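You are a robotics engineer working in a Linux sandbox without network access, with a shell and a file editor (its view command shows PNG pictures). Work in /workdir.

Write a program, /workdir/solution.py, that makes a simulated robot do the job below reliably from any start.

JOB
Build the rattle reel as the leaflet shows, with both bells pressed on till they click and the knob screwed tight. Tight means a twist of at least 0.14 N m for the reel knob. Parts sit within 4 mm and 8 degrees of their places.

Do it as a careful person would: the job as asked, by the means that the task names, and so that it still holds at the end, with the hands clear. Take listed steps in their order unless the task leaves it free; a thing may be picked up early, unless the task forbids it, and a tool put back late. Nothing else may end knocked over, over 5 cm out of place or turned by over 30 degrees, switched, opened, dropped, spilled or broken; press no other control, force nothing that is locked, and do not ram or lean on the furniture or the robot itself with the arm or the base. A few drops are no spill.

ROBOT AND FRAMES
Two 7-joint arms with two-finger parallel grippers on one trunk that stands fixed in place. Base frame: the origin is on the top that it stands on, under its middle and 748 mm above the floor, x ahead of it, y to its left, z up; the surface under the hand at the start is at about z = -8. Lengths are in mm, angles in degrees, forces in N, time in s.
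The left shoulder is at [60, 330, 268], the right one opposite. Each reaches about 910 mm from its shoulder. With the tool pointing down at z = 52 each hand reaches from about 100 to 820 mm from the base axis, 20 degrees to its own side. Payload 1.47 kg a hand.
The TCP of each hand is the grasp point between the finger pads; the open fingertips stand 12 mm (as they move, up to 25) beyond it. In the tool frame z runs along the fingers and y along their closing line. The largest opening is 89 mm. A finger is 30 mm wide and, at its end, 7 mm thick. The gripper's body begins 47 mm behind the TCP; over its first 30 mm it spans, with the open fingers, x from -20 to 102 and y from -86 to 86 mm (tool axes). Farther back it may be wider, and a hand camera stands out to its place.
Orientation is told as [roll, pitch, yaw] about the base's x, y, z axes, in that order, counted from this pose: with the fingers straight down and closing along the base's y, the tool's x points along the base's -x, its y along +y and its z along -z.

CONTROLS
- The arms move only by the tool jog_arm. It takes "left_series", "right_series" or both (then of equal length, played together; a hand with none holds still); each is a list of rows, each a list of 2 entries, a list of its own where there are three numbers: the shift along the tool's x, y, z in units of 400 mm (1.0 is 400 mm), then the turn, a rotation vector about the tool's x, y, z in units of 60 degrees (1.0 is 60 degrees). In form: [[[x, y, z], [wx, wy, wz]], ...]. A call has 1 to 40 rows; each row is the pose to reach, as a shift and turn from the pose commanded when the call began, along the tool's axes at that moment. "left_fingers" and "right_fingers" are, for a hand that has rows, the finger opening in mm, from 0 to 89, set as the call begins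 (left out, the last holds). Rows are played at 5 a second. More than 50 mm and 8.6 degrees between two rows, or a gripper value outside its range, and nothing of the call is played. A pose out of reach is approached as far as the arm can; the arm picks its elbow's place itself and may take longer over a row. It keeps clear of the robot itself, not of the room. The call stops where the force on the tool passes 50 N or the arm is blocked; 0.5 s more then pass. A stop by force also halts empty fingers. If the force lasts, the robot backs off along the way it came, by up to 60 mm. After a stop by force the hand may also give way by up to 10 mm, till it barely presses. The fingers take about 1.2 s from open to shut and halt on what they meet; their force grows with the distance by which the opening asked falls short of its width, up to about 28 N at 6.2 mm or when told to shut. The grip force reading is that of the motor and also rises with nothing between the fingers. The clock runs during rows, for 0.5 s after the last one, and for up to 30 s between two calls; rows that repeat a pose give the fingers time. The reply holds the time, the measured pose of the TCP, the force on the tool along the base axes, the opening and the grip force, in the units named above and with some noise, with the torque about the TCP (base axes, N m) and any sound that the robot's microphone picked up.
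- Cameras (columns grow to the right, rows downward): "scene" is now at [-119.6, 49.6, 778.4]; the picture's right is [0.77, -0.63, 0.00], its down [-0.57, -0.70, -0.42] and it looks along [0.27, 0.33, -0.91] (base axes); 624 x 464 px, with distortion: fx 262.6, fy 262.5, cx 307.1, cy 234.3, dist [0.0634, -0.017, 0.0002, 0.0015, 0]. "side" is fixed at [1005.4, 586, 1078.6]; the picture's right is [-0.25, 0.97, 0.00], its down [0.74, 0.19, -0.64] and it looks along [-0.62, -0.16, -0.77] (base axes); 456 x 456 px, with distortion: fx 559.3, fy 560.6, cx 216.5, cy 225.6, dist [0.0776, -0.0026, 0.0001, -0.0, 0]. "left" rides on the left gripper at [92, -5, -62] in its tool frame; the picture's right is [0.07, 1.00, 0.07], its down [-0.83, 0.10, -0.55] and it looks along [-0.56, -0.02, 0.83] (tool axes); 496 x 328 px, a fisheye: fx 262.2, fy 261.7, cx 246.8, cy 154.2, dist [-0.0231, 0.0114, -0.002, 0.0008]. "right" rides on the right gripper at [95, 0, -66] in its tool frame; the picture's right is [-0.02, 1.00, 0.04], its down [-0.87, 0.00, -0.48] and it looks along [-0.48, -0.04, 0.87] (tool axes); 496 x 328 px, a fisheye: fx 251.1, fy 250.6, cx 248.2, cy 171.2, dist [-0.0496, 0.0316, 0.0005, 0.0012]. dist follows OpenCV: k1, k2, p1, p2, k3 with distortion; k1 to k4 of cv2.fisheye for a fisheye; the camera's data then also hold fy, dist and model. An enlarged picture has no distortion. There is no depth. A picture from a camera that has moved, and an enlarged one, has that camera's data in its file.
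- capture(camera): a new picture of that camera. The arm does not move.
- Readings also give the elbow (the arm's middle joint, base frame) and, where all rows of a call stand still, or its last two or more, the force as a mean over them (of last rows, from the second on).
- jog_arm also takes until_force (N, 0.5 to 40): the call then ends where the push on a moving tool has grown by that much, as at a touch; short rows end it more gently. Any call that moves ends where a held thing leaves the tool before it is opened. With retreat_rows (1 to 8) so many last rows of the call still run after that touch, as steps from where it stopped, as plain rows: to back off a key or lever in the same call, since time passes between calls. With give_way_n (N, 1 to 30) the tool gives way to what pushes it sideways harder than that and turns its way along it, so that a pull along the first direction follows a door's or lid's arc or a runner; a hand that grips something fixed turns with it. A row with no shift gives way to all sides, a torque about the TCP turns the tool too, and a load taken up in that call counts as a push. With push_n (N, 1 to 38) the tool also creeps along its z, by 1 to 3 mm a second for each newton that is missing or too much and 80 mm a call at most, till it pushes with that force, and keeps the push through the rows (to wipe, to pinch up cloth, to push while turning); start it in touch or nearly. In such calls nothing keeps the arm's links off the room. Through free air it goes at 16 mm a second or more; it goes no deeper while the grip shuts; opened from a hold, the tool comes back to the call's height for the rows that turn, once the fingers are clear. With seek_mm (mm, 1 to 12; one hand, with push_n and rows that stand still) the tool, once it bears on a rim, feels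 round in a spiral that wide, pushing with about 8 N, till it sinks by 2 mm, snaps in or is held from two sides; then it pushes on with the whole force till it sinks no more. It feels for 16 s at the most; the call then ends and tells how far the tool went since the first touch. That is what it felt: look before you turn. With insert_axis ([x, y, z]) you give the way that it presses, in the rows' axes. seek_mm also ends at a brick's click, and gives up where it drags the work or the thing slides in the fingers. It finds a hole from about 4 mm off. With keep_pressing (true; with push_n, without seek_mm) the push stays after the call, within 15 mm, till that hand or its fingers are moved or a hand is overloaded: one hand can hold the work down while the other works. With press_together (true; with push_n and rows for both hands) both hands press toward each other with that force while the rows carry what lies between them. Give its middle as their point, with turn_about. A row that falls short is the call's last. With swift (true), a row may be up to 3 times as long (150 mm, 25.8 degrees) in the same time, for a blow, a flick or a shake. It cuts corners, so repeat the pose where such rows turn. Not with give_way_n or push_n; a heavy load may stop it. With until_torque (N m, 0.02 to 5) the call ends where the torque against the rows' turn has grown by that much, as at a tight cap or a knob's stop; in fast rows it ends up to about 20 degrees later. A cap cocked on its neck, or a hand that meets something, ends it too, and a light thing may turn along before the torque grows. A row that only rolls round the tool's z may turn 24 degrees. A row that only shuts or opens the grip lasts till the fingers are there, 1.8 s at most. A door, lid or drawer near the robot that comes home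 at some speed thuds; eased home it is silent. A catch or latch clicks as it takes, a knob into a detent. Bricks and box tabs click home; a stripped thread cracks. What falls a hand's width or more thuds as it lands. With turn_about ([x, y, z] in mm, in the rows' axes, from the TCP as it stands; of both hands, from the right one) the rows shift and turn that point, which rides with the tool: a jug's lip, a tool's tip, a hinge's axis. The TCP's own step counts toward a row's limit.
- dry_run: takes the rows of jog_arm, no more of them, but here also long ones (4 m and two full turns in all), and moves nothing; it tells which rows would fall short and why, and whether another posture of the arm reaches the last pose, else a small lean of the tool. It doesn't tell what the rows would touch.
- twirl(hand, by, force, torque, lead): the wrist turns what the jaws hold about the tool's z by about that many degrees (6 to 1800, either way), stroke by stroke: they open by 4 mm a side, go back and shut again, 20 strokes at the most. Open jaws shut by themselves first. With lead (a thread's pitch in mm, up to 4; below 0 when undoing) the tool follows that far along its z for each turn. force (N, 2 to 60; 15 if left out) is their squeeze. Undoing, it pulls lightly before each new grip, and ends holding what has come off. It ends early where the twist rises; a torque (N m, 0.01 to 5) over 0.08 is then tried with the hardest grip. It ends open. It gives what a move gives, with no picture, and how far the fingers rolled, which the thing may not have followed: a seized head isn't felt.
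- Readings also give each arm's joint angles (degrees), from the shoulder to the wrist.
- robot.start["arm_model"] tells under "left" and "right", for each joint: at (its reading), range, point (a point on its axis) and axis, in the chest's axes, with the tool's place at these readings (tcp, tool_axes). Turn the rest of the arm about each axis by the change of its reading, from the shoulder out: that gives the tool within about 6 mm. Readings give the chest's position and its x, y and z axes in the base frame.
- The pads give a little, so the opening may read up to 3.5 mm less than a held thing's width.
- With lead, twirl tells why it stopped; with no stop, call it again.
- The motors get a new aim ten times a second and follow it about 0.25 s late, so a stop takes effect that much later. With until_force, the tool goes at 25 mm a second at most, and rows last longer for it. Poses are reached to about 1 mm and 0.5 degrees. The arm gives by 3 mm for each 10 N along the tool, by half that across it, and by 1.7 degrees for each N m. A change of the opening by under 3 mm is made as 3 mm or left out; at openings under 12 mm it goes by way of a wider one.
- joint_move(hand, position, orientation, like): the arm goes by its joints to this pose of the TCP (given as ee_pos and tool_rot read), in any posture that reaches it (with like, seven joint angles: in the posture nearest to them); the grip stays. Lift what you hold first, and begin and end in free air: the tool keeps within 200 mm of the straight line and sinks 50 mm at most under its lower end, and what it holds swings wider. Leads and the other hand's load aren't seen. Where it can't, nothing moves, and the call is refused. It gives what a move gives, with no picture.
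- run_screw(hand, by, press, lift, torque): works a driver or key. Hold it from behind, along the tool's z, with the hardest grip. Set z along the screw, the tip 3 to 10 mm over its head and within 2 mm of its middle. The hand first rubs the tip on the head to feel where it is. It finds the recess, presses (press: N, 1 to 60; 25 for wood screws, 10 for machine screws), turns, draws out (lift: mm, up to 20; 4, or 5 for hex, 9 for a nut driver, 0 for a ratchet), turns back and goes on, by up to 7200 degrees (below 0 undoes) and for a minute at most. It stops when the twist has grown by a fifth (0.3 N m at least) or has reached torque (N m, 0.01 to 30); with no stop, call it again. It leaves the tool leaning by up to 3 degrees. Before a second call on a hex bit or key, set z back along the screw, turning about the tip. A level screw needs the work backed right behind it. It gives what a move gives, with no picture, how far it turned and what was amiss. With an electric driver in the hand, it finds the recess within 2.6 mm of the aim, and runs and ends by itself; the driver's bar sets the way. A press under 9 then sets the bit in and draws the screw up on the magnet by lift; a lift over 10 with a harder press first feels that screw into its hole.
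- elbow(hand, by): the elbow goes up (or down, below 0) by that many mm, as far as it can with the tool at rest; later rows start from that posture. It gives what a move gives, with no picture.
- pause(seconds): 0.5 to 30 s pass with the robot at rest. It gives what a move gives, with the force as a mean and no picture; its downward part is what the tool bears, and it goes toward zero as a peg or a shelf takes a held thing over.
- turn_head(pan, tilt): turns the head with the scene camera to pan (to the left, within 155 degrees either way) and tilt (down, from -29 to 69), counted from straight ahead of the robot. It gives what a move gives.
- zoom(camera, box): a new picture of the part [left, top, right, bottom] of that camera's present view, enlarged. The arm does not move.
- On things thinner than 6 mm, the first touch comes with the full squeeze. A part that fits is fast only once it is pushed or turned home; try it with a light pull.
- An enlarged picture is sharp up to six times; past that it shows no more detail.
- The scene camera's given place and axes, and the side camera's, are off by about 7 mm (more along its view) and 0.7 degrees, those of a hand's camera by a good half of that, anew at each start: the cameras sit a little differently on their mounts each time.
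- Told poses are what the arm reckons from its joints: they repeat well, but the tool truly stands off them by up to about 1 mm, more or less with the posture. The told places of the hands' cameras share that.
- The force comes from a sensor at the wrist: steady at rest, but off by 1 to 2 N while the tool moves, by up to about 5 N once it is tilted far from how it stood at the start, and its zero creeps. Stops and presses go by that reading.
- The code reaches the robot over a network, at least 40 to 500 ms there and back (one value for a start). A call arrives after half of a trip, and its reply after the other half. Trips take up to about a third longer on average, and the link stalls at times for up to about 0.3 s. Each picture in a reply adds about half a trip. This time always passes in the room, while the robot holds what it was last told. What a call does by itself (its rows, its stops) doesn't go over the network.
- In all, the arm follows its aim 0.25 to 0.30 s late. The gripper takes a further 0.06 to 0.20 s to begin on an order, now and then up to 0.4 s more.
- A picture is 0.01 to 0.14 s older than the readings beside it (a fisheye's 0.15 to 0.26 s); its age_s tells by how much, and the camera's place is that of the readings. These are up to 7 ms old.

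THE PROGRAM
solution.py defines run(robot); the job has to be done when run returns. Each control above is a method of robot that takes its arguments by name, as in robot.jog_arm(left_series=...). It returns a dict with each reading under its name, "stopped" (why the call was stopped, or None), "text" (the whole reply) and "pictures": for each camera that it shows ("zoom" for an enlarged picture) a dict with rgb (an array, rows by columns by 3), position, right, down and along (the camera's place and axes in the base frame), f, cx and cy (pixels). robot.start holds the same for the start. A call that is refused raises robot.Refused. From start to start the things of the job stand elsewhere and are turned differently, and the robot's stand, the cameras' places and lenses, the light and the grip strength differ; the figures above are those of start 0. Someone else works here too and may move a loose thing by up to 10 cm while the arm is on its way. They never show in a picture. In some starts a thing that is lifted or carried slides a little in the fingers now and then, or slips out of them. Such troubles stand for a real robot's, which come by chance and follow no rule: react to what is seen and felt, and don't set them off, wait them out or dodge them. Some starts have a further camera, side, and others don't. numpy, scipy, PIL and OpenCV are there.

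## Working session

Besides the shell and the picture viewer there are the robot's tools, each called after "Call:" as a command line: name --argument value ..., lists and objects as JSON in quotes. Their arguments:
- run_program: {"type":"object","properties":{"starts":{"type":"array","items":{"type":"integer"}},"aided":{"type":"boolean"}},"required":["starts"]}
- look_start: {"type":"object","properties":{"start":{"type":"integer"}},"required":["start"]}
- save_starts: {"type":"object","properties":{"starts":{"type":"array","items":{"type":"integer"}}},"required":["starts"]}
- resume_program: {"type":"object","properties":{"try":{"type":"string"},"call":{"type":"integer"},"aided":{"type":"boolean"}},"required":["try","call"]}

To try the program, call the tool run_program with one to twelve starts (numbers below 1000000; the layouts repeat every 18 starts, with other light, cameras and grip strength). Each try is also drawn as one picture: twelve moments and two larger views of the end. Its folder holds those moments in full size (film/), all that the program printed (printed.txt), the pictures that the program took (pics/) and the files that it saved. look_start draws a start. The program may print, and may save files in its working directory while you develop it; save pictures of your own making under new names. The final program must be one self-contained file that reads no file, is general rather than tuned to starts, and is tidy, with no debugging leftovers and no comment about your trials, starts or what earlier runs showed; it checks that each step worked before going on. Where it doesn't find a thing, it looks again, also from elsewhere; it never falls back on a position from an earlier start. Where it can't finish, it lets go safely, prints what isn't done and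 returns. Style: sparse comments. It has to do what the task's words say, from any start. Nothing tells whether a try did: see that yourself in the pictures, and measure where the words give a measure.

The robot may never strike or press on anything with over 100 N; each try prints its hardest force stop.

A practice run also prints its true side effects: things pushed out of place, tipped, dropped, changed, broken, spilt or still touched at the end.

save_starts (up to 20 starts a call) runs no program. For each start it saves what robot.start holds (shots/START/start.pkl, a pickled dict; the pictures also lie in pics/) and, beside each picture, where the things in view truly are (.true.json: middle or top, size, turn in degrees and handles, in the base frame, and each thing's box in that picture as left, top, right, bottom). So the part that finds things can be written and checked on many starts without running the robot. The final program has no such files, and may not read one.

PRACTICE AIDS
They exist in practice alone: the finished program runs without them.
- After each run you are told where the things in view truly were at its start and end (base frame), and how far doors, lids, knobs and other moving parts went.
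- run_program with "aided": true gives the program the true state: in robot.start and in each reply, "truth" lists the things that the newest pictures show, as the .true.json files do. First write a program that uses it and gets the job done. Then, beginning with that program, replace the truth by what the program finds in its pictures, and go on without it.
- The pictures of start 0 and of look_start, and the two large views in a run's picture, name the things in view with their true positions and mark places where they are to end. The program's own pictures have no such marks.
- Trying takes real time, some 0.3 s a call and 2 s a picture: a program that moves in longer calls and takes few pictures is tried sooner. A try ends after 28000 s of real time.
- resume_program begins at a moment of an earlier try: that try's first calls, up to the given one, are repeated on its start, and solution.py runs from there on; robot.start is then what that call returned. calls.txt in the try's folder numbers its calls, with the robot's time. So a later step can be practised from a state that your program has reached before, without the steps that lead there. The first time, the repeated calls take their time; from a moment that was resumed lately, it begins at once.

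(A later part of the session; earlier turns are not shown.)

```bash
cd /workdir && cat src/70_sight.py src/80_job.py src/90_run.py
```

```text
# ---------------------------------------------------------------- keeping track of the parts

# How each part can rest, the likeliest way first.
TILTS = {PLATE: [0], SPACER: [0, 90], PEGGED: [0], BELL: [94, 0, 75, 138], RUNG: [0, 90], COVER: [0], KNOB: [0, 56, 90, 180]}
CELL = 6

# For calibrating: points of the plate, and views of it (distance, the tool's lean, angles off the tool's axis).
MARKS = np.array([screw[:3] for screw in SCREWS] + [(0, 0, 120)], float)
PLATE_VIEWS = [(370, 20, 0, 25), (300, 0, 32, 15), (300, 10, -32, 15), (250, 0, 0, 25), (300, 45, 0, 40), (300, -15, 0, 15)]
SPARE_VIEWS = [(340, 40, 30, 25), (340, 40, -30, 25), (300, -45, 0, 10), (430, 35, 0, 40), (480, 55, 0, 25)]

# The tool's leans for looking down on a thing, and in under the cover.
STEEP, ASLANT = (20, 0, 45), (-25, -15, 70)


def resting_tilt(part):
    return min(TILTS[part.shape], key=lambda tilt: abs(tilt - part.pose.tilt))


def likelihood(fit):
    return fit.score - 2 * fit.stretch - 0.03 * TILTS[fit.shape].index(resting_tilt(fit))


class Sight:
    def __init__(self, rig):
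        self.rig, self.room = rig, rig.room
        self.growth, self.scene_error = 0.035, np.zeros(3)
        self.scouted, self.mirages, self.stands = [], [], []
        self.cells = np.full((MAP_SIZE[1] // CELL, MAP_SIZE[0] // CELL), np.nan)
        rows, columns = np.indices(self.cells.shape) * CELL + CELL / 2
        self.places = np.dstack([columns, -rows]) + MAP_CORNER

    def loose(self, shape):
        return sorted((p for p in self.room.parts if p.shape is shape and not p.fitted), key=lambda p: -p.merit)

    def fitted(self, *shapes):
        return [p for p in self.room.parts if p.fitted and p.shape in (shapes or KIT)]

    @property
    def plate(self):
        return (self.fitted(PLATE) or self.loose(PLATE))[0]

    def on_axle(self, part):
        return norm((part.pose.p - self.plate.pose.p)[:2]) < 8

    def survey(self):
        """Looks over the whole table from the head, with the arms out of the way."""
        for hand in self.rig.hands:
            hand.park()
        lens = self.rig.robot.start['pictures']['scene']
        extent = np.tile(lens['rgb'].shape[1::-1], 2)
        views = []
        for box in [(-9, -9, 9, 9)] + [(x, y, x + 0.86, y + 0.64) for x in (-0.82, -0.04) for y in (-0.68, -0.12)]:
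            box = np.clip(np.tile([lens['cx'], lens['cy']], 2) + lens['f'] * np.array(box), 0, extent)
            picture = self.rig.call('zoom', camera='scene', box=[int(a) for a in box])['pictures']['zoom']
            views.append(View(picture, camera_pose(picture) + self.scene_error))
            self.rig.mask(views[-1], 22)
        self.room.leaflets = find_leaflets(views[0], self.room.table) or self.room.leaflets
        self.scan(views)

    def scan(self, views):
        room = self.room
        for view in views:
            for leaflet in room.leaflets:
                for y, z in itertools.product(range(-225, 225, 75), range(-5, 315, 80)):
                    view.cover(leaflet(leaflet_points([y, y + 75], [z, z + 80])))
        above = Overhead(views, room.table)
        seen = cv2.resize(above.open, self.cells.shape[::-1], interpolation=cv2.INTER_AREA) > 0.99
        for part in self.fitted():
            above.cover(part.pose(np.vstack([part.shape.hull(8), Z * (part.shape.height + 20)]) * room.size))
        shown = [p for p in room.parts if not p.fitted and above.shows(p.pose(p.shape.hull(15))) == 1]
        kinds = [(shape, tilt) for shape in KIT if len(self.fitted(shape)) < KIT[shape] for tilt in TILTS[shape]]
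        found = above.parts(kinds, room.size, self.growth)
        for new in found:
            new.merit -= 0.15 * sum(self.same(new, mirage, 25) for mirage in self.mirages)
        found = [next((p for p in room.parts if p.merit == 1 and self.same(p, new, 10)), new) for new in found if new.merit > 0.4]
        room.parts[:] = found + [p for p in room.parts if p.fitted or p not in shown and all(
            norm(room.middle(p) - room.middle(new)) > 30 for new in found)]
        clutter = above.clutter() * cv2.erode(above.open, round_kernel(4))
        self.cells[seen] = cv2.resize(clutter, self.cells.shape[::-1], interpolation=cv2.INTER_AREA)[seen]
        self.index_clutter()

    def same(self, a, b, within):
        return a.shape is b.shape and norm(self.room.middle(a) - self.room.middle(b)) < within

    def index_clutter(self):
        spots = self.places[self.cells > 0.25]
        self.room.clutter = cKDTree(spots) if len(spots) else None

    def viewpoints(self, hand, point, distances, leans, aside=0, inward=25, unlike=()):
        """Costs and postures from which the hand's camera sees the point at these angles off the tool's axis."""
        ray = turn(Y * -inward) @ turn(X * aside) @ Z
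        tracks = [[Pose(point - R @ (hand.camera.p + distance * ray), R)] for distance in distances
                  for R in (leaning(yaw, lean) for lean in leans for yaw in range(0, 360, 20))]
        cost, q = hand.appraise(tracks, hand.opening)
        sight_lines = np.linspace(point, [tool(hand.camera.p) for tool, in tracks], 24)
        cost += np.clip(15 - self.room.mast_distance(sight_lines), 0, 15).sum(0) / 10
        for cover in self.fitted(COVER) if leans is ASLANT else ():
            cost += np.clip(8 - COVER.distance(cover.pose.inv(sight_lines)), 0, 8).sum(0) / 3
        for old in unlike:
            cost += [2.5 * np.exp(-(wrap(tool.yaw - old.yaw) / 60) ** 2) for tool, in tracks]
        return cost + np.repeat(np.arange(len(tracks) // 18), 18) / 2, q

    def approach(self, point, distances, unlike=(), leans=STEEP, exact=False):
        """Takes the handier camera to look at the point; with `exact` it has to be a calibrated one."""
        hands = [hand for hand in self.rig.hands if hand.calibrated or not exact]
        return self.rig.send(lambda hand: self.viewpoints(hand, point, distances, leans, unlike=unlike), hands)[0]

    def scout(self, point):
        """Looks over the table round the point from a hand."""
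        self.scouted.append(point)
        with contextlib.suppress(Trouble):
            hand = self.approach(self.room.spot(point), (430, 360))
            views = [hand.look(self.room.spot(point) + side * hand.pose.R[:, 1], 235) for side in (-130, 130)]
            for view in views:
                self.rig.mask(view, 12)
            self.scan(views)

    def unexplored(self, point, radius):
        """Whether some of the free table round the point has been in no picture yet."""
        spots = self.places[np.isnan(self.cells) & (norm(self.places - point[:2]) < radius)]
        return self.free(spots, 25).sum() > 30 and all(norm(point - old) > 120 for old in self.scouted)

    def free(self, spots, spare):
        """Which of these places the robot and the leaflets leave free."""
        P = np.insert(spots, 2, self.room.table + 5, -1)
        return np.min([spots[..., 0] + 30, *self.room.distances(P, self.room.parts)], 0) > spare

    def need(self, shape):
        """The loose parts of this shape; hunts for them all over the table if none is known."""
        tried = []
        while not self.loose(shape):
            if len(tried) == 7:
                self.mirages.clear()
                raise Stuck(f'no {shape.name} is to be seen')
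            centre = np.mean([p.pose.p[:2] for p in self.room.parts] + [[300, 0]], 0)
            hope = (0.1 + np.isnan(self.cells)) * np.exp(-(norm(self.places - centre) / 500) ** 2) * self.free(self.places, 0)
            for place in tried:
                hope *= 1 - np.exp(-(norm(self.places - place) / 200) ** 2)
            tried.append(self.places.reshape(-1, 2)[blur(hope, 60 / CELL).argmax()])
            self.scout(self.room.spot(tried[-1]))
            if len(tried) == 3 and not self.loose(shape):
                self.survey()
            if len(tried) == 4 and self.fitted():
                self.search_reel(shape)
        return self.loose(shape)[:KIT[shape] - len(self.fitted(shape))]

    def search_reel(self, shape):
        """Looks from all sides for a part that has fallen on the reel, on the plate or right beside it."""
        middle, tools = self.plate.pose(30 * Z), []
        while len(tools) < 3 and sum(p.shape is shape and p.merit > 0.62 for p in self.room.parts) < KIT[shape]:
            view = self.approach(middle, (320, 380), tools).look(middle, 140)
            tools.append(view.tool)
            for part in self.fitted(shape):
                view.cover(part.pose(shape.hull(2) * self.room.size))
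            stray = Part(shape, self.plate.pose)
            if self.locate(view, stray, 120, 0.45):
                self.room.parts.append(stray)

    def seek(self, part):
        """Gives up the part's supposed place and looks all round it."""
        self.room.parts.remove(part)
        self.scout(part.pose.p)
        if any(norm(part.pose.p - plate.pose.p) < 170 for plate in self.fitted(PLATE)):
            self.search_reel(part.shape)

    def dismiss(self, part):
        self.mirages.append(part)
        self.seek(part)
        raise Trouble(f'the {part.shape.name} is not where it seemed to be')

    def confirm(self, part):
        try:
            hand = self.approach(self.room.middle(part), (230, 320))
        except Trouble:
            self.dismiss(part)
        else:
            self.inspect(hand, part)

    def inspect(self, hand, part):
        """Measures a loose part in a close-up; looks round the place if it isn't there."""
        view = hand.look(self.room.middle(part), max(part.shape.radius, part.shape.height / 2) + 26)
        if not self.locate(view, part, 22, 0.42):
            self.dismiss(part)

    def locate(self, view, part, reach, least):
        """Finds how the part lies, within `reach` of where it was thought to be; tells whether it did."""
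        room, shape, size = self.room, part.shape, self.room.size
        middle, rough = room.middle(part), [part.pose] if abs(part.pose.tilt - resting_tilt(part)) < 1 else []
        ray = middle - view.camera.p
        others = [(p.shape, p.pose) for p in self.fitted() if norm(p.pose.p - middle) < 130]
        for floor, tilt in itertools.product(room.floors(middle, reach), TILTS[shape]):
            spot = np.r_[(middle + ray * (floor - room.foot(part)) / ray[2])[:2], floor]
            found = view.search(shape, shape.rests(tilt, spot, size), size, reach, step=0.8 + reach / 120)[:5]
            rough += [pose for _, pose in found if floor in room.floors(pose(shape.middle), 3)]
        fits = []
        for pose in rough:
            turns = range(-8, 9, 2) if shape.period or pose.tilt % 180 else [0]
            poses = [pose.turned(turn(Z * yaw), pose(shape.middle)) for yaw in turns]
            _, pose = view.search(shape, poses, size, 2.1, step=0.7)[0]
            fits.append(Fit(shape, view, pose, size, FLAT, others=others, growth=0.012))
        for fit, shift in itertools.product(sorted(fits, key=likelihood)[-2:], grid(2.5, 2.5)):
            fits.append(Fit(shape, view, fit.pose + shift, size, FLAT, others=others, growth=0.012))
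        best = max(fits, key=likelihood)
        propped = Fit(shape, view, best.pose, size, [3, 3, 2, 12, 12, 8], 4, others=others)
        if shape in DISCS and propped.score < 0.6:
            propped = view.aslant(shape, room.spot(middle), size, min(reach, 90), others)
        if propped.score > max(best.score + 0.15, 0.52) and angle(propped.pose.axis, best.pose.axis) > 5:
            best = propped
        if best.score < least or not looks_like(shape, view, best.pose, size, 0.3 * (best.score < 0.6)):
            return False
        if shape is SPACER and best.pose.axis @ part.pose.axis < -0.5:
            best.pose = best.pose.turned(turn(180 * Z), best.pose(shape.middle * size))
        part.pose, part.merit = view.best_quarter(shape, best.pose, size) if shape is PEGGED else best.pose, 1.0
        self.stands.append(part.pose.p)
        room.parts[:] = [p for p in room.parts if p is part or p.fitted or norm(room.middle(p) - room.middle(part)) > 18]
        return True

    def find_plate(self, view, guess, reach, yaws=(0,)):
        room = self.room
        sizes = room.size + self.growth * np.array([-1.3, -0.2, 0.9]) if self.growth else [room.size]
        poses = [guess @ Pose(R=turn(Z * yaw)) for yaw in yaws]
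        tries = [(*view.search(PLATE, poses, size, reach, self.on_plate(guess), 2 + reach / 100)[0], size) for size in sizes]
        _, pose, size = max(tries, key=lambda t: t[0])
        fits = []
        for at in [pose + depth * unit(pose.p - view.camera.p) for depth in (0, -6, 6, -12, 12)]:
            for span in (6, 1.5):
                fit = Fit(PLATE, view, at, size, [5, 5, 8, 1, 1, 3], span, others=self.on_plate(at))
                at = fit.pose
            fits.append(fit)
        return max(fits, key=lambda fit: fit.score)

    def level(self, pose):
        return Pose(self.room.spot(pose.p), turn(Z * pose.yaw))

    def secure_plate(self):
        """Finds the plate from a hand, at first and whenever it has been moved."""
        plate = (self.fitted(PLATE) or self.need(PLATE))[0]
        hand = self.approach(plate.pose(30 * Z), (430, 360))
        view = hand.look(plate.pose(30 * Z), 220)
        fit = self.find_plate(view, plate.pose, 32, range(-6, 7, 3))
        if fit.score < 0.4:
            fit = self.find_plate(view, plate.pose, 120, range(-60, 61, 4))
        if fit.score < 0.4 and len(self.fitted()) < 2:
            self.dismiss(plate)
        if fit.score < 0.4:
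            self.lose_plate()
        if hand.calibrated:
            self.move_plate(self.level(fit.pose))
        else:
            self.calibrate(hand, self.level(fit.pose))

    def calibrate(self, hand, guess):
        """Finds how the hand's camera sits, the kit's size and the table's height, from views of the plate."""
        room, eye, tools, sightings = self.room, hand.camera.p, [], []
        for distance, lean, *angles in itertools.chain(PLATE_VIEWS, (spare for spare in SPARE_VIEWS if len(tools) < 6)):
            cost, q = self.viewpoints(hand, guess(30 * Z), (distance, distance + 50), (lean, lean / 2 + 10), *angles, tools[-2:])
            if hand.visit(cost + hand.effort(q), q) is not None:
                view = hand.look(guess(30 * Z), 125)
                tools.append(view.tool)
                fit = self.find_plate(view, guess, 24)
                if fit.score > 0.35:
                    sightings.append((view.tool, (view.tool.inv(fit.pose(MARKS * fit.size)) - eye) / fit.size))
        hand.reluctance += 10
        if len(tools) < 4:
            raise NoWay(f'the {hand.side} hand gets too few views of the plate')
        camera, plate, size = self.adjust(eye, guess, sightings)
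        if self.growth:
            camera, plate, size = self.adjust(eye, guess, sightings, self.feel(hand, plate(Z * PLATE.height * size)))
            self.correct(plate.p - self.plate.pose.p)
            room.table, room.size, self.growth = plate.p[2], size, 0.0
< truncated lines 272-631 >
...  if best is None:
            raise NoWay(f'the {hand.load.shape.name} cannot be brought there')
        self.clear[hand] = hand.pose.p[2]
        return best

    def release(self, hand, part, place):
        hand.load, part.pose, part.astray, self.room.clutter_height = None, place, False, CLUTTER_HEIGHT
        hand.fingers(self.room.width(part.shape, hand.grip.inv) + GAPE - 1)

    def lay(self, hand, places):
        part = hand.load
        place = list(places)[self.carry(hand, list(places), self.planner.lay_track, list(places.values()))]
        self.sight.watch_load(hand)
        tool = self.planner.lay_track(part.shape, place, hand.grip.inv)[-1]
        if hand.lower(tool + 6 * Z, 3):
            hand.line(tool + -1.5 * Z, 1.5, until_force=4)
        self.release(hand, part, place)
        self.rise(hand)

    def fit(self, hand):
        part, shape, sight, planner = hand.load, hand.load.shape, self.sight, self.planner
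        self.carry(hand, planner.seats(shape), planner.fit_track)
        if shape is RUNG:  # a push on the reel can unseat what is on it
            sight.doubt(BELL, RUNG)
        elif shape is COVER and not self.reopened:
            sight.doubt(RUNG)
        clicks = self.rig.clicks
        for _ in range(3):
            if shape is KNOB:
                self.unwind(hand)
            sight.watch_load(hand)
            sight.watch_reel(hand)
            held = hand.pose @ hand.grip
            seat = min(planner.seats(shape), key=lambda s: norm((s.p - held.p)[:2]) + abs(wrap(s.yaw - held.yaw)))
            entry = seat + Z * (ENTRY[shape] - SEAT[shape]) * self.room.size
            look, over, tool = planner.fit_track(shape, seat, hand.grip.inv)
            hand.line(over)
            with contextlib.suppress(Slipped):
                hand.lower(entry @ hand.grip.inv + 3 * Z, 0.35)
                if not (self.start_thread(hand) if shape is KNOB else self.slide(hand, tool)):
                    self.withdraw(hand, over, look)
                    continue
            self.release(hand, part, entry if shape is KNOB else seat)
            part.fitted, part.merit = True, 0.9
            part.fast |= shape is BELL and self.rig.clicks > clicks or shape is COVER and abs(self.askew()) < 3
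            self.withdraw(hand, over, look)
            hand.shunned.clear()
            return sight.check_seat(part, hand)
        raise Trouble(f'the {shape.name} does not go on')

    def withdraw(self, hand, over, look):
        hand.shift(Z * (over.p[2] - hand.aim.p[2]), 14)
        hand.line(Pose(look.p, hand.aim.R) if norm(rotvec(look.R @ hand.aim.R.T)) > 100 else look)

    def slide(self, hand, tool):
        """Lowers the load to its seat, feeling for the hole where it catches; tells whether it got there."""
        def left():
            return hand.pose.p[2] - tool.p[2]

        for depth, step, short in ((8, 2, -1), (200, 6, 14), (16, 2, -1)):
            by = min(depth, left() - short)
            if by > 1.5 and left() > 2.5 and not hand.shift(-Z * by, step, until_force=6) and left() > 3:
                stuck = left()
                hand.jog([hand.aim] * 2, push_n=8, seek_mm=3, insert_axis=(-Z @ hand.aim.R).tolist())
                if left() > stuck - 2:
                    break
        return left() < 3.5

    def reach_over(self, part, opening):
        """Brings an empty hand over a fitted part; returns the hand and its track."""
        planner, sight = self.planner, self.sight
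        seat = Pose(part.pose.p, turn(Z * part.pose.yaw))
        tracks = [planner.fit_track(part.shape, seat, hold) for hold in planner.fit_holds(part.shape)]
        hand, which = self.rig.send(lambda h: h.appraise(tracks, opening, [part]))
        if not hand.calibrated:
            sight.calibrate(hand, sight.level(sight.plate.pose))
            return self.reach_over(part, opening)
        self.clear[hand] = hand.pose.p[2]
        sight.watch_reel(hand)
        look, over, tool = (pose + (part.pose.p - seat.p) for pose in tracks[which])
        hand.line(over, fingers=opening)
        return hand, look, over, tool

    def make_room(self, shape):
        """Where the seats are hard to get at, lifts the plate a little by its axle and sets it down aside."""
        sight, now = self.sight, self.planner.awkwardness([shape])
        if now < (np.inf if self.made_room else EASY / 2):
            return False
        shift = self.planner.better_stand(self.missing() if sight.fitted(PEGGED) else [shape], now)
        if shift is None:
            return False
        self.made_room = True
        hand, look, over, tool = self.reach_over(sight.plate, WIDTH[PLATE] + 2 * GAPE)
        if hand.lower(tool):
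            hand.fingers(0)
            for by in (5 * Z, shift, -5 * Z):
                hand.shift(by, 4)
            sight.move_plate(sight.plate.pose + shift)
            hand.fingers(WIDTH[PLATE] + 2 * GAPE)
        self.withdraw(hand, over, look + shift)
        sight.watch_reel(hand)
        return True

    def take_off(self, cover):
        """Lays the cover aside again, to get at a bare peg."""
        cover.fitted, cover.fast, self.reopened = False, False, True
        plan = self.planner.plan_move(cover, self.planner.fit_holds(COVER), 0)
        if plan.cost == np.inf:
            raise Stuck('the cover cannot be laid aside')
        self.pick(plan)
        self.sight.doubt(BELL, RUNG)
        self.lay(plan.hand, plan.places)

    def fasten(self, part):
        """Presses a bell home, turns the cover square, or screws the knob tight."""
        hand, look, over, tool = self.reach_over(part, 0 if part.shape is BELL else WIDTH[part.shape] + GAPE)
        part.fast = {BELL: self.press, COVER: self.true_up, KNOB: self.screw}[part.shape](hand, part, tool)
        part.merit = 0.9
        self.withdraw(hand, over, look)
        self.sight.check_seat(part, hand)
        if not part.fast:
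            raise Trouble(f'the {part.shape.name} is not home yet')

    def press(self, hand, bell, tool):
        """Presses with the shut fingertips; tells whether it clicked, or has stayed mute under three full presses."""
        top, clicks = Pose(bell.pose(Z * (BELL.height * self.room.size + finger_tip(0))), tool.R), self.rig.clicks
        if hand.lower(top + 8 * Z):
            hand.shift(-11 * Z, 2, until_force=4)
        for _ in range(45):
            if self.rig.clicks > clicks or hand.push > 42 or norm(hand.pose.p - top.p + 2 * Z) > 7:
                break
            straight = norm(hand.force[:2]) < 2 + hand.push / 15  # a sideways load jams the bell on its stud
            hand.shift(hand.bear(46 if straight else hand.push, hand.pose.p + hand.force / 4))
        bell.mute = 0 if self.rig.clicks > clicks else bell.mute + (hand.push > 38)
        hand.relax()
        return self.rig.clicks > clicks or bell.mute == 3

    def askew(self):
        return wrap(self.sight.fitted(PEGGED)[0].pose.yaw - self.sight.plate.pose.yaw, 180)

    def true_up(self, hand, cover, tool):
        """Turns the reel by its cover so that it stands on the plate as in the leaflet."""
        if not hand.lower(tool):
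            return False
        hand.fingers(0)
        arrived = hand.line(hand.aim.turned(turn(-Z * self.askew()), cover.pose.p))
        for part in self.sight.fitted(PEGGED, BELL, RUNG, COVER):
            part.pose = part.pose.turned(turn(Z * (hand.pose.yaw - tool.yaw)), cover.pose.p)
        hand.fingers(WIDTH[COVER] + GAPE)
        return arrived

    def roll(self, hand, degrees, step, shift=0, **options):
        """Turns the tool clockwise about the knob's axis, following its thread."""
        axis, rows = (hand.aim @ hand.grip).p, int(abs(degrees) / step) + 1
        sink = Z * PITCH * max(0, degrees) / 360
        return hand.jog([hand.aim.turned(turn(-Z * degrees * k / rows), axis) + (shift * min(1, k / min(rows, 3)) - sink * k / rows)
                         for k in [*range(1, rows + 1), rows]], **options)

    def unwind(self, hand):
        self.roll(hand, -hand.roll_room(-1), 20)

    def follow(self, hand, push):
        """The shift that gives way sideways while it bears on the knob, so that the plate stays put."""
        return hand.bear(push, hand.pose.p + hand.force / 8)

    def stroke(self, hand, push):
        """Turns the knob as far as the wrist goes; tells whether it ran free."""
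        for _ in range(2):
            hand.shift(self.follow(hand, push))
        room = hand.roll_room(1)
        return all(self.roll(hand, room / 4, 9, self.follow(hand, push), until_torque=0.12) for _ in range(4))

    def start_thread(self, hand):
        """Sets the knob on the axle and turns it; a light pull tells whether the thread has caught."""
        if hand.shift(-9 * Z, 1.5, until_force=4) and hand.push < 2:
            return False
        if not self.stroke(hand, 5):
            self.unwind(hand)
            return False
        for _ in range(4):
            hand.shift(self.follow(hand, -3))
            if hand.push < -1.5:
                return True
        return False

    def screw(self, hand, knob, tool):
        """Turns the knob stroke by stroke; tells whether it came tight."""
        hand.grip = tool.inv @ knob.pose
        seat = Pose(self.sight.plate.pose(Z * SEAT[KNOB] * self.room.size))
        tool += Z * (seat.p[2] - knob.pose.p[2])
        for _ in range(14 if hand.lower(tool) else 0):
            self.unwind(hand)
            hand.shift(Z * (tool.p[2] - hand.pose.p[2]))
            hand.tare()
            hand.fingers(0)
            gripped = abs(hand.opening + 0.8 - WIDTH[KNOB] * self.room.size) < 3
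            tight = gripped and not self.stroke(hand, 8) and self.tighten(hand)
            hand.relax()
            hand.fingers(WIDTH[KNOB] + GAPE)
            knob.pose = seat + Z * (not tight) * max(0, knob.pose.p[2] - seat.p[2] - 0.8 * PITCH)
            if tight or not gripped:
                return tight
        return False

    def tighten(self, hand):
        for _ in range(3):
            hand.shift(self.follow(hand, 9))
        for _ in range(14):
            self.roll(hand, 3, 2, self.follow(hand, 9))
            if hand.twist > TIGHT:
                return True
        return False

    def choose(self, shape):
        """The next move for a part of this shape, or None if it had to look first."""
        sight, planner = self.sight, self.planner
        parts = sight.need(shape)
        upright = [p for p in parts if p.pose.tilt < 45]
        for part in upright:
            if part.merit == 1 and any(norm(seat.p - part.pose.p) < 4 for seat in planner.seats(shape)):
                part.fitted = True
                return None
        plan = cheapest(planner.plan_fit(p) for p in upright if p.merit == 1 or p.merit > 0.62 and shape is not BELL)
        if plan.cost > EASY:
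            for part in parts:
                if part.merit < 1:
                    return sight.confirm(part)
            stands = [planner.plan_move(p, planner.stand_holds(p), next_tilt(p)) for p in parts if p not in upright]
            plan = cheapest([plan] + stands)
        for bar, *ways in ((2 if plan.places else 1, (0, 28, -25), [0]), (4, (0, 25, -22, 48, -42), (-9, 9), (16, -16, 164, 196))):
            if plan.cost > bar * EASY:
                shunts = [planner.plan_move(p, planner.shunt_holds(p, *ways), resting_tilt(p)) for p in parts]
                plan = cheapest([plan] + shunts)
        if plan.cost > 4 * EASY and self.room.clutter_height > RIM_HEIGHT:
            self.room.clutter_height = RIM_HEIGHT
            return None
        if plan.cost == np.inf:
            parts[0].astray = True
            raise Stuck(f'no hand gets at the {shape.name}')
        return plan

    def advance(self, shape):
        """One look or one move toward fitting the next part of this shape."""
        sight = self.sight
        if not sight.fitted(PLATE) or sight.plate.merit < 1:
            sight.secure_plate()
        elif astray := [part for part in self.room.parts if part.astray]:
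            sight.seek(astray[0])
        elif sight.unexplored(sight.plate.pose.p, 200):
            sight.scout(sight.plate.pose.p)
        elif unchecked := [part for part in sight.fitted() if part.merit < 1]:
            sight.check_seat(unchecked[0])
        elif shape is RUNG and (covers := [p for p in self.room.parts if p.shape is COVER and sight.on_axle(p)]):
            self.take_off(covers[0])
        elif slack := [part for part in sight.fitted() if not part.fast]:
            self.fasten(slack[0])
        elif not self.make_room(shape) and (plan := self.choose(shape)):
            if sight.unexplored(plan.part.pose.p, 180 if plan.places else 110):
                sight.scout(plan.part.pose.p)
            elif not plan.hand.calibrated:
                sight.calibrate(plan.hand, sight.level(sight.plate.pose))
            else:
                self.pick(plan)
                self.lay(plan.hand, plan.places) if plan.places else self.fit(plan.hand)

    def free_hands(self):
        """Gets both hands clear of things and puts down what they hold."""
        for hand in self.rig.hands:
            if hand.shut and not hand.load:
                hand.fingers(min(89, hand.opening + 10))
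            self.rise(hand)
            if part := hand.load:
                spots = self.planner.bare_spots(part, 4)
                with contextlib.suppress(NoWay):
                    self.lay(hand, {place: i for i, spot in enumerate(spots) for place in every_way(Pose(spot))} | {part.pose: 9})
            if part := hand.load:
                self.clear[hand] = hand.aim.p[2]
                hand.shift(Z * (self.room.table - hand.aim.p[2]), 8, until_force=4)
                self.release(hand, part, hand.pose @ hand.grip)
                self.rise(hand)

    def missing(self):
        return [shape for shape in SEAT if sum(p.fast and p.merit == 1 for p in self.sight.fitted(shape)) < KIT[shape]]

    def build(self):
        setbacks = 0
        for step in range(120):
            if not self.missing() or setbacks > 24:
                break
            try:
                self.free_hands()
                self.advance(self.missing()[0]) if step else self.sight.survey()
            except (Trouble, LookupError, ValueError) as trouble:
                print(f'Setback: {trouble}')
                setbacks += 4 if isinstance(trouble, Stuck) else 1

    def finish(self):
        with contextlib.suppress(Trouble):
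            self.free_hands()
        for hand in self.rig.hands:
            with contextlib.suppress(Trouble):
                hand.park()
        undone = [shape.name for shape in self.missing()] + ['the click of a bell' for p in self.sight.fitted() if p.mute]
        print('Not done: ' + ', '.join(undone) if undone else 'The reel is built: both bells clicked and the knob is tight.')


def run(robot):
    job = Job(robot)
    try:
        job.build()
    finally:
        job.finish()
```

```bash
cd /workdir && sed -n 268,400p src/70_sight.py
```

```text
        if self.growth:
            camera, plate, size = self.adjust(eye, guess, sightings, self.feel(hand, plate(Z * PLATE.height * size)))
            self.correct(plate.p - self.plate.pose.p)
            room.table, room.size, self.growth = plate.p[2], size, 0.0
        self.stands.append(plate.p)
        hand.mount, hand.calibrated = camera @ Pose(-eye), True
        self.move_plate(plate)

    def adjust(self, eye, guess, sightings, top=None):
        """The camera's pose, the plate's and the size that agree best with the sightings and the felt top of the axle."""
        spread = np.array([4, 4, 5, 0.5, 0.5, 0.5, 9, 9, 0.5 + 240 * self.growth, 0.1, 0.1, 3, self.growth])

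        def unpack(x):
            x = x * spread
            plate, size = guess @ Pose(x[6:9], turn(x[9:12])), self.room.size + x[12]
            if top is not None:
                plate.p[2] = top - PLATE.height * size
            return Pose(eye + x[:3], turn(x[3:6])), plate, size

        def misses(x):
            camera, plate, size = unpack(x)
            return np.r_[np.ravel([(tool @ camera)(rays * size) - plate(MARKS * size) for tool, rays in sightings]) / 0.6, x]

        rough = least_squares(misses, np.zeros(13), loss='soft_l1', f_scale=2)
        solution = least_squares(misses, rough.x, loss='cauchy', f_scale=3)
        if (abs(solution.fun[:-13]).reshape(-1, MARKS.size).max(1) < 5).sum() < 4:
            self.lose_plate()
        return unpack(solution.x)

    def feel(self, hand, top):
        """The height of the axle's top, by a light touch with the shut fingers."""
        tools = [Pose(top + Z * finger_tip(0), leaning(yaw, 0)) for yaw in range(0, 360, 20)]
        cost, q = hand.appraise([[tool + 40 * Z, tool] for tool in tools], 0, [self.plate])
        if (which := hand.visit(cost + hand.effort(q), q)) is None:
            return None
        hand.fingers(0)
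        if hand.lower(tools[which] + 8 * Z) and not hand.shift(-15 * Z, 1, until_force=3):
            for _ in range(4):
                hand.shift(hand.bear(4, hand.pose.p))
        felt = hand.pose.p[2] - finger_tip(0) if hand.push > 2 else None
        hand.shift(40 * Z)
        hand.fingers(50)
        return felt

    def correct(self, error):
        """Shifts what the head has seen by the error that it made on the plate."""
        error = error if norm(error[:2]) < 32 else error * Z
        self.scene_error, self.places = error, self.places + error[:2]
        self.room.leaflets = [leaflet + error for leaflet in self.room.leaflets]
        for part in self.room.parts:
            part.pose += error
        self.index_clutter()

    def on_plate(self, pose):
        """What has been fitted, as it would stand with the plate in this pose."""
        return [(p.shape, pose @ self.plate.pose.inv @ p.pose) for p in self.fitted() if p.shape is not PLATE]

    def move_plate(self, pose):
        plate, change = self.plate, pose @ self.plate.pose.inv
        plate.fitted, plate.merit = True, 1.0
        for part in self.fitted():
            part.pose = change @ part.pose

    def lose_plate(self):
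        self.plate.merit = 0.9
        raise Trouble('the plate is not where it was')

    def watch_reel(self, hand):
        """Measures the plate and the turn of the reel on it."""
        room, plate = self.room, self.plate
        view = hand.look(plate.pose(45 * Z), 105)
        if hand.load:
            view.cover((view.tool @ hand.grip)(hand.load.shape.hull(3) * room.size))
        poses = [self.level(plate.pose) @ Pose(R=turn(Z * yaw)) for yaw in range(-9, 10, 3)]
        _, pose = view.search(PLATE, poses, room.size, 9, self.on_plate(plate.pose))[0]
        fit = Fit(PLATE, view, pose, room.size, [3, 3, 0.7, 0.2, 0.2, 3], 4, others=self.on_plate(pose))
        if fit.score < 0.35:
            self.lose_plate()
        self.move_plate(fit.pose)
        if turning := self.fitted(PEGGED, BELL, RUNG, COVER):
            disc = self.fitted(PEGGED)[0].pose
            reel = joined([(p.shape, disc.inv @ p.pose) for p in turning], room.size)
            seat = plate.pose @ Pose(Z * SEAT[PEGGED] * room.size, turn(Z * (disc.yaw - plate.pose.yaw)))
            poses = [seat @ Pose(R=turn(Z * yaw)) for yaw in range(-44, 45, 4)]
            tries = [seat] + [pose for _, pose in view.search(reel, poses, room.size, 0)[:2]]
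            fits = [Fit(reel, view, pose, room.size, [0.5, 0.5, 0.3, 0.5, 0.5, 3], others=[(PLATE, plate.pose)]) for pose in tries]
            best = max(fits, key=lambda f: f.score + 0.02 * (f is fits[0]))
            if best.score > 0.4:
                if not self.fitted(COVER):  # the cover hides the bells, and all quarter turns look alike
                    best.pose = view.best_quarter(reel, best.pose, room.size, [(PLATE, plate.pose)])
                for part in turning:
                    part.pose = best.pose @ disc.inv @ part.pose
        return view

    def watch_load(self, hand):
        """Measures the part in the fingers, and takes note if it has slid since the last look."""
        size, shape = self.room.size, hand.load.shape
        view = hand.look((hand.pose @ hand.grip)(shape.middle), max(shape.radius, shape.height / 2) + 14)
        before, axes = view.tool @ (hand.shown or hand.grip), view.tool.R
        pads = view.tool(Z * (finger_tip(hand.opening) - 8))
        tries = [before] + [before + axes @ shift for shift in (3 * Z, 6 * Z, -3 * Z, 4 * X, -4 * X)]
        tries += [before.turned(turn(axes[:, 1] * lean), pads) for lean in (-16, -8, 8, 16)]
        tries += [before @ Pose(R=turn(Z * yaw)) for yaw in range(-28, 29, 4) if shape.period]
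        fits = [Fit(shape, view, pose, size, [3, 0.5, 3, 0.7, 4, 2], 2, axes=axes) for pose in tries]
        best = max(fits, key=lambda fit: fit.score + 0.04 * (fit is fits[0]))
        moved = norm(view.project(best.pose(best.points * size)) - view.project(before(best.points * size)))
        if best.score > 0.45:
            if np.percentile(moved, 90) / view.pixels_per_mm(pads) > (1.2 if hand.shown else 2.5):
                hand.grip, hand.shown = view.tool.inv @ best.pose @ before.inv @ view.tool @ hand.grip, None
            hand.shown = hand.shown or view.tool.inv @ best.pose

    def sits(self, view, part):
        others = [(p.shape, p.pose) for p in self.fitted() if p is not part]
        fit = Fit(part.shape, view, part.pose, self.room.size, [0.5, 0.5, 2.5, 1, 1, 1], 3, others=others)
        return fit.score > (0.3 if part.shape is BELL and part.fast else 0.4) and abs(fit.pose.p[2] - part.pose.p[2]) < 4.5

    def doubt(self, *shapes):
        for part in self.fitted(*shapes):
            part.merit = 0.9

    def check_seat(self, part, hand=None):
        """Makes sure that a part sits where it was fitted, from up to three sides. Each view serves all parts in doubt."""
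        tools, leans = [], ASLANT if part.shape is RUNG and self.fitted(COVER) else STEEP
        while part.merit < 1:
            if len(tools) == 3:
                self.dismiss(part)
            view = self.watch_reel(hand or self.approach(self.room.middle(part), (260, 320), tools, leans, exact=True))
            for other in self.fitted():
                if other.merit < 1 and self.sits(view, other):
                    other.merit = 1.0
            hand, tools = None, tools + [view.tool]
```

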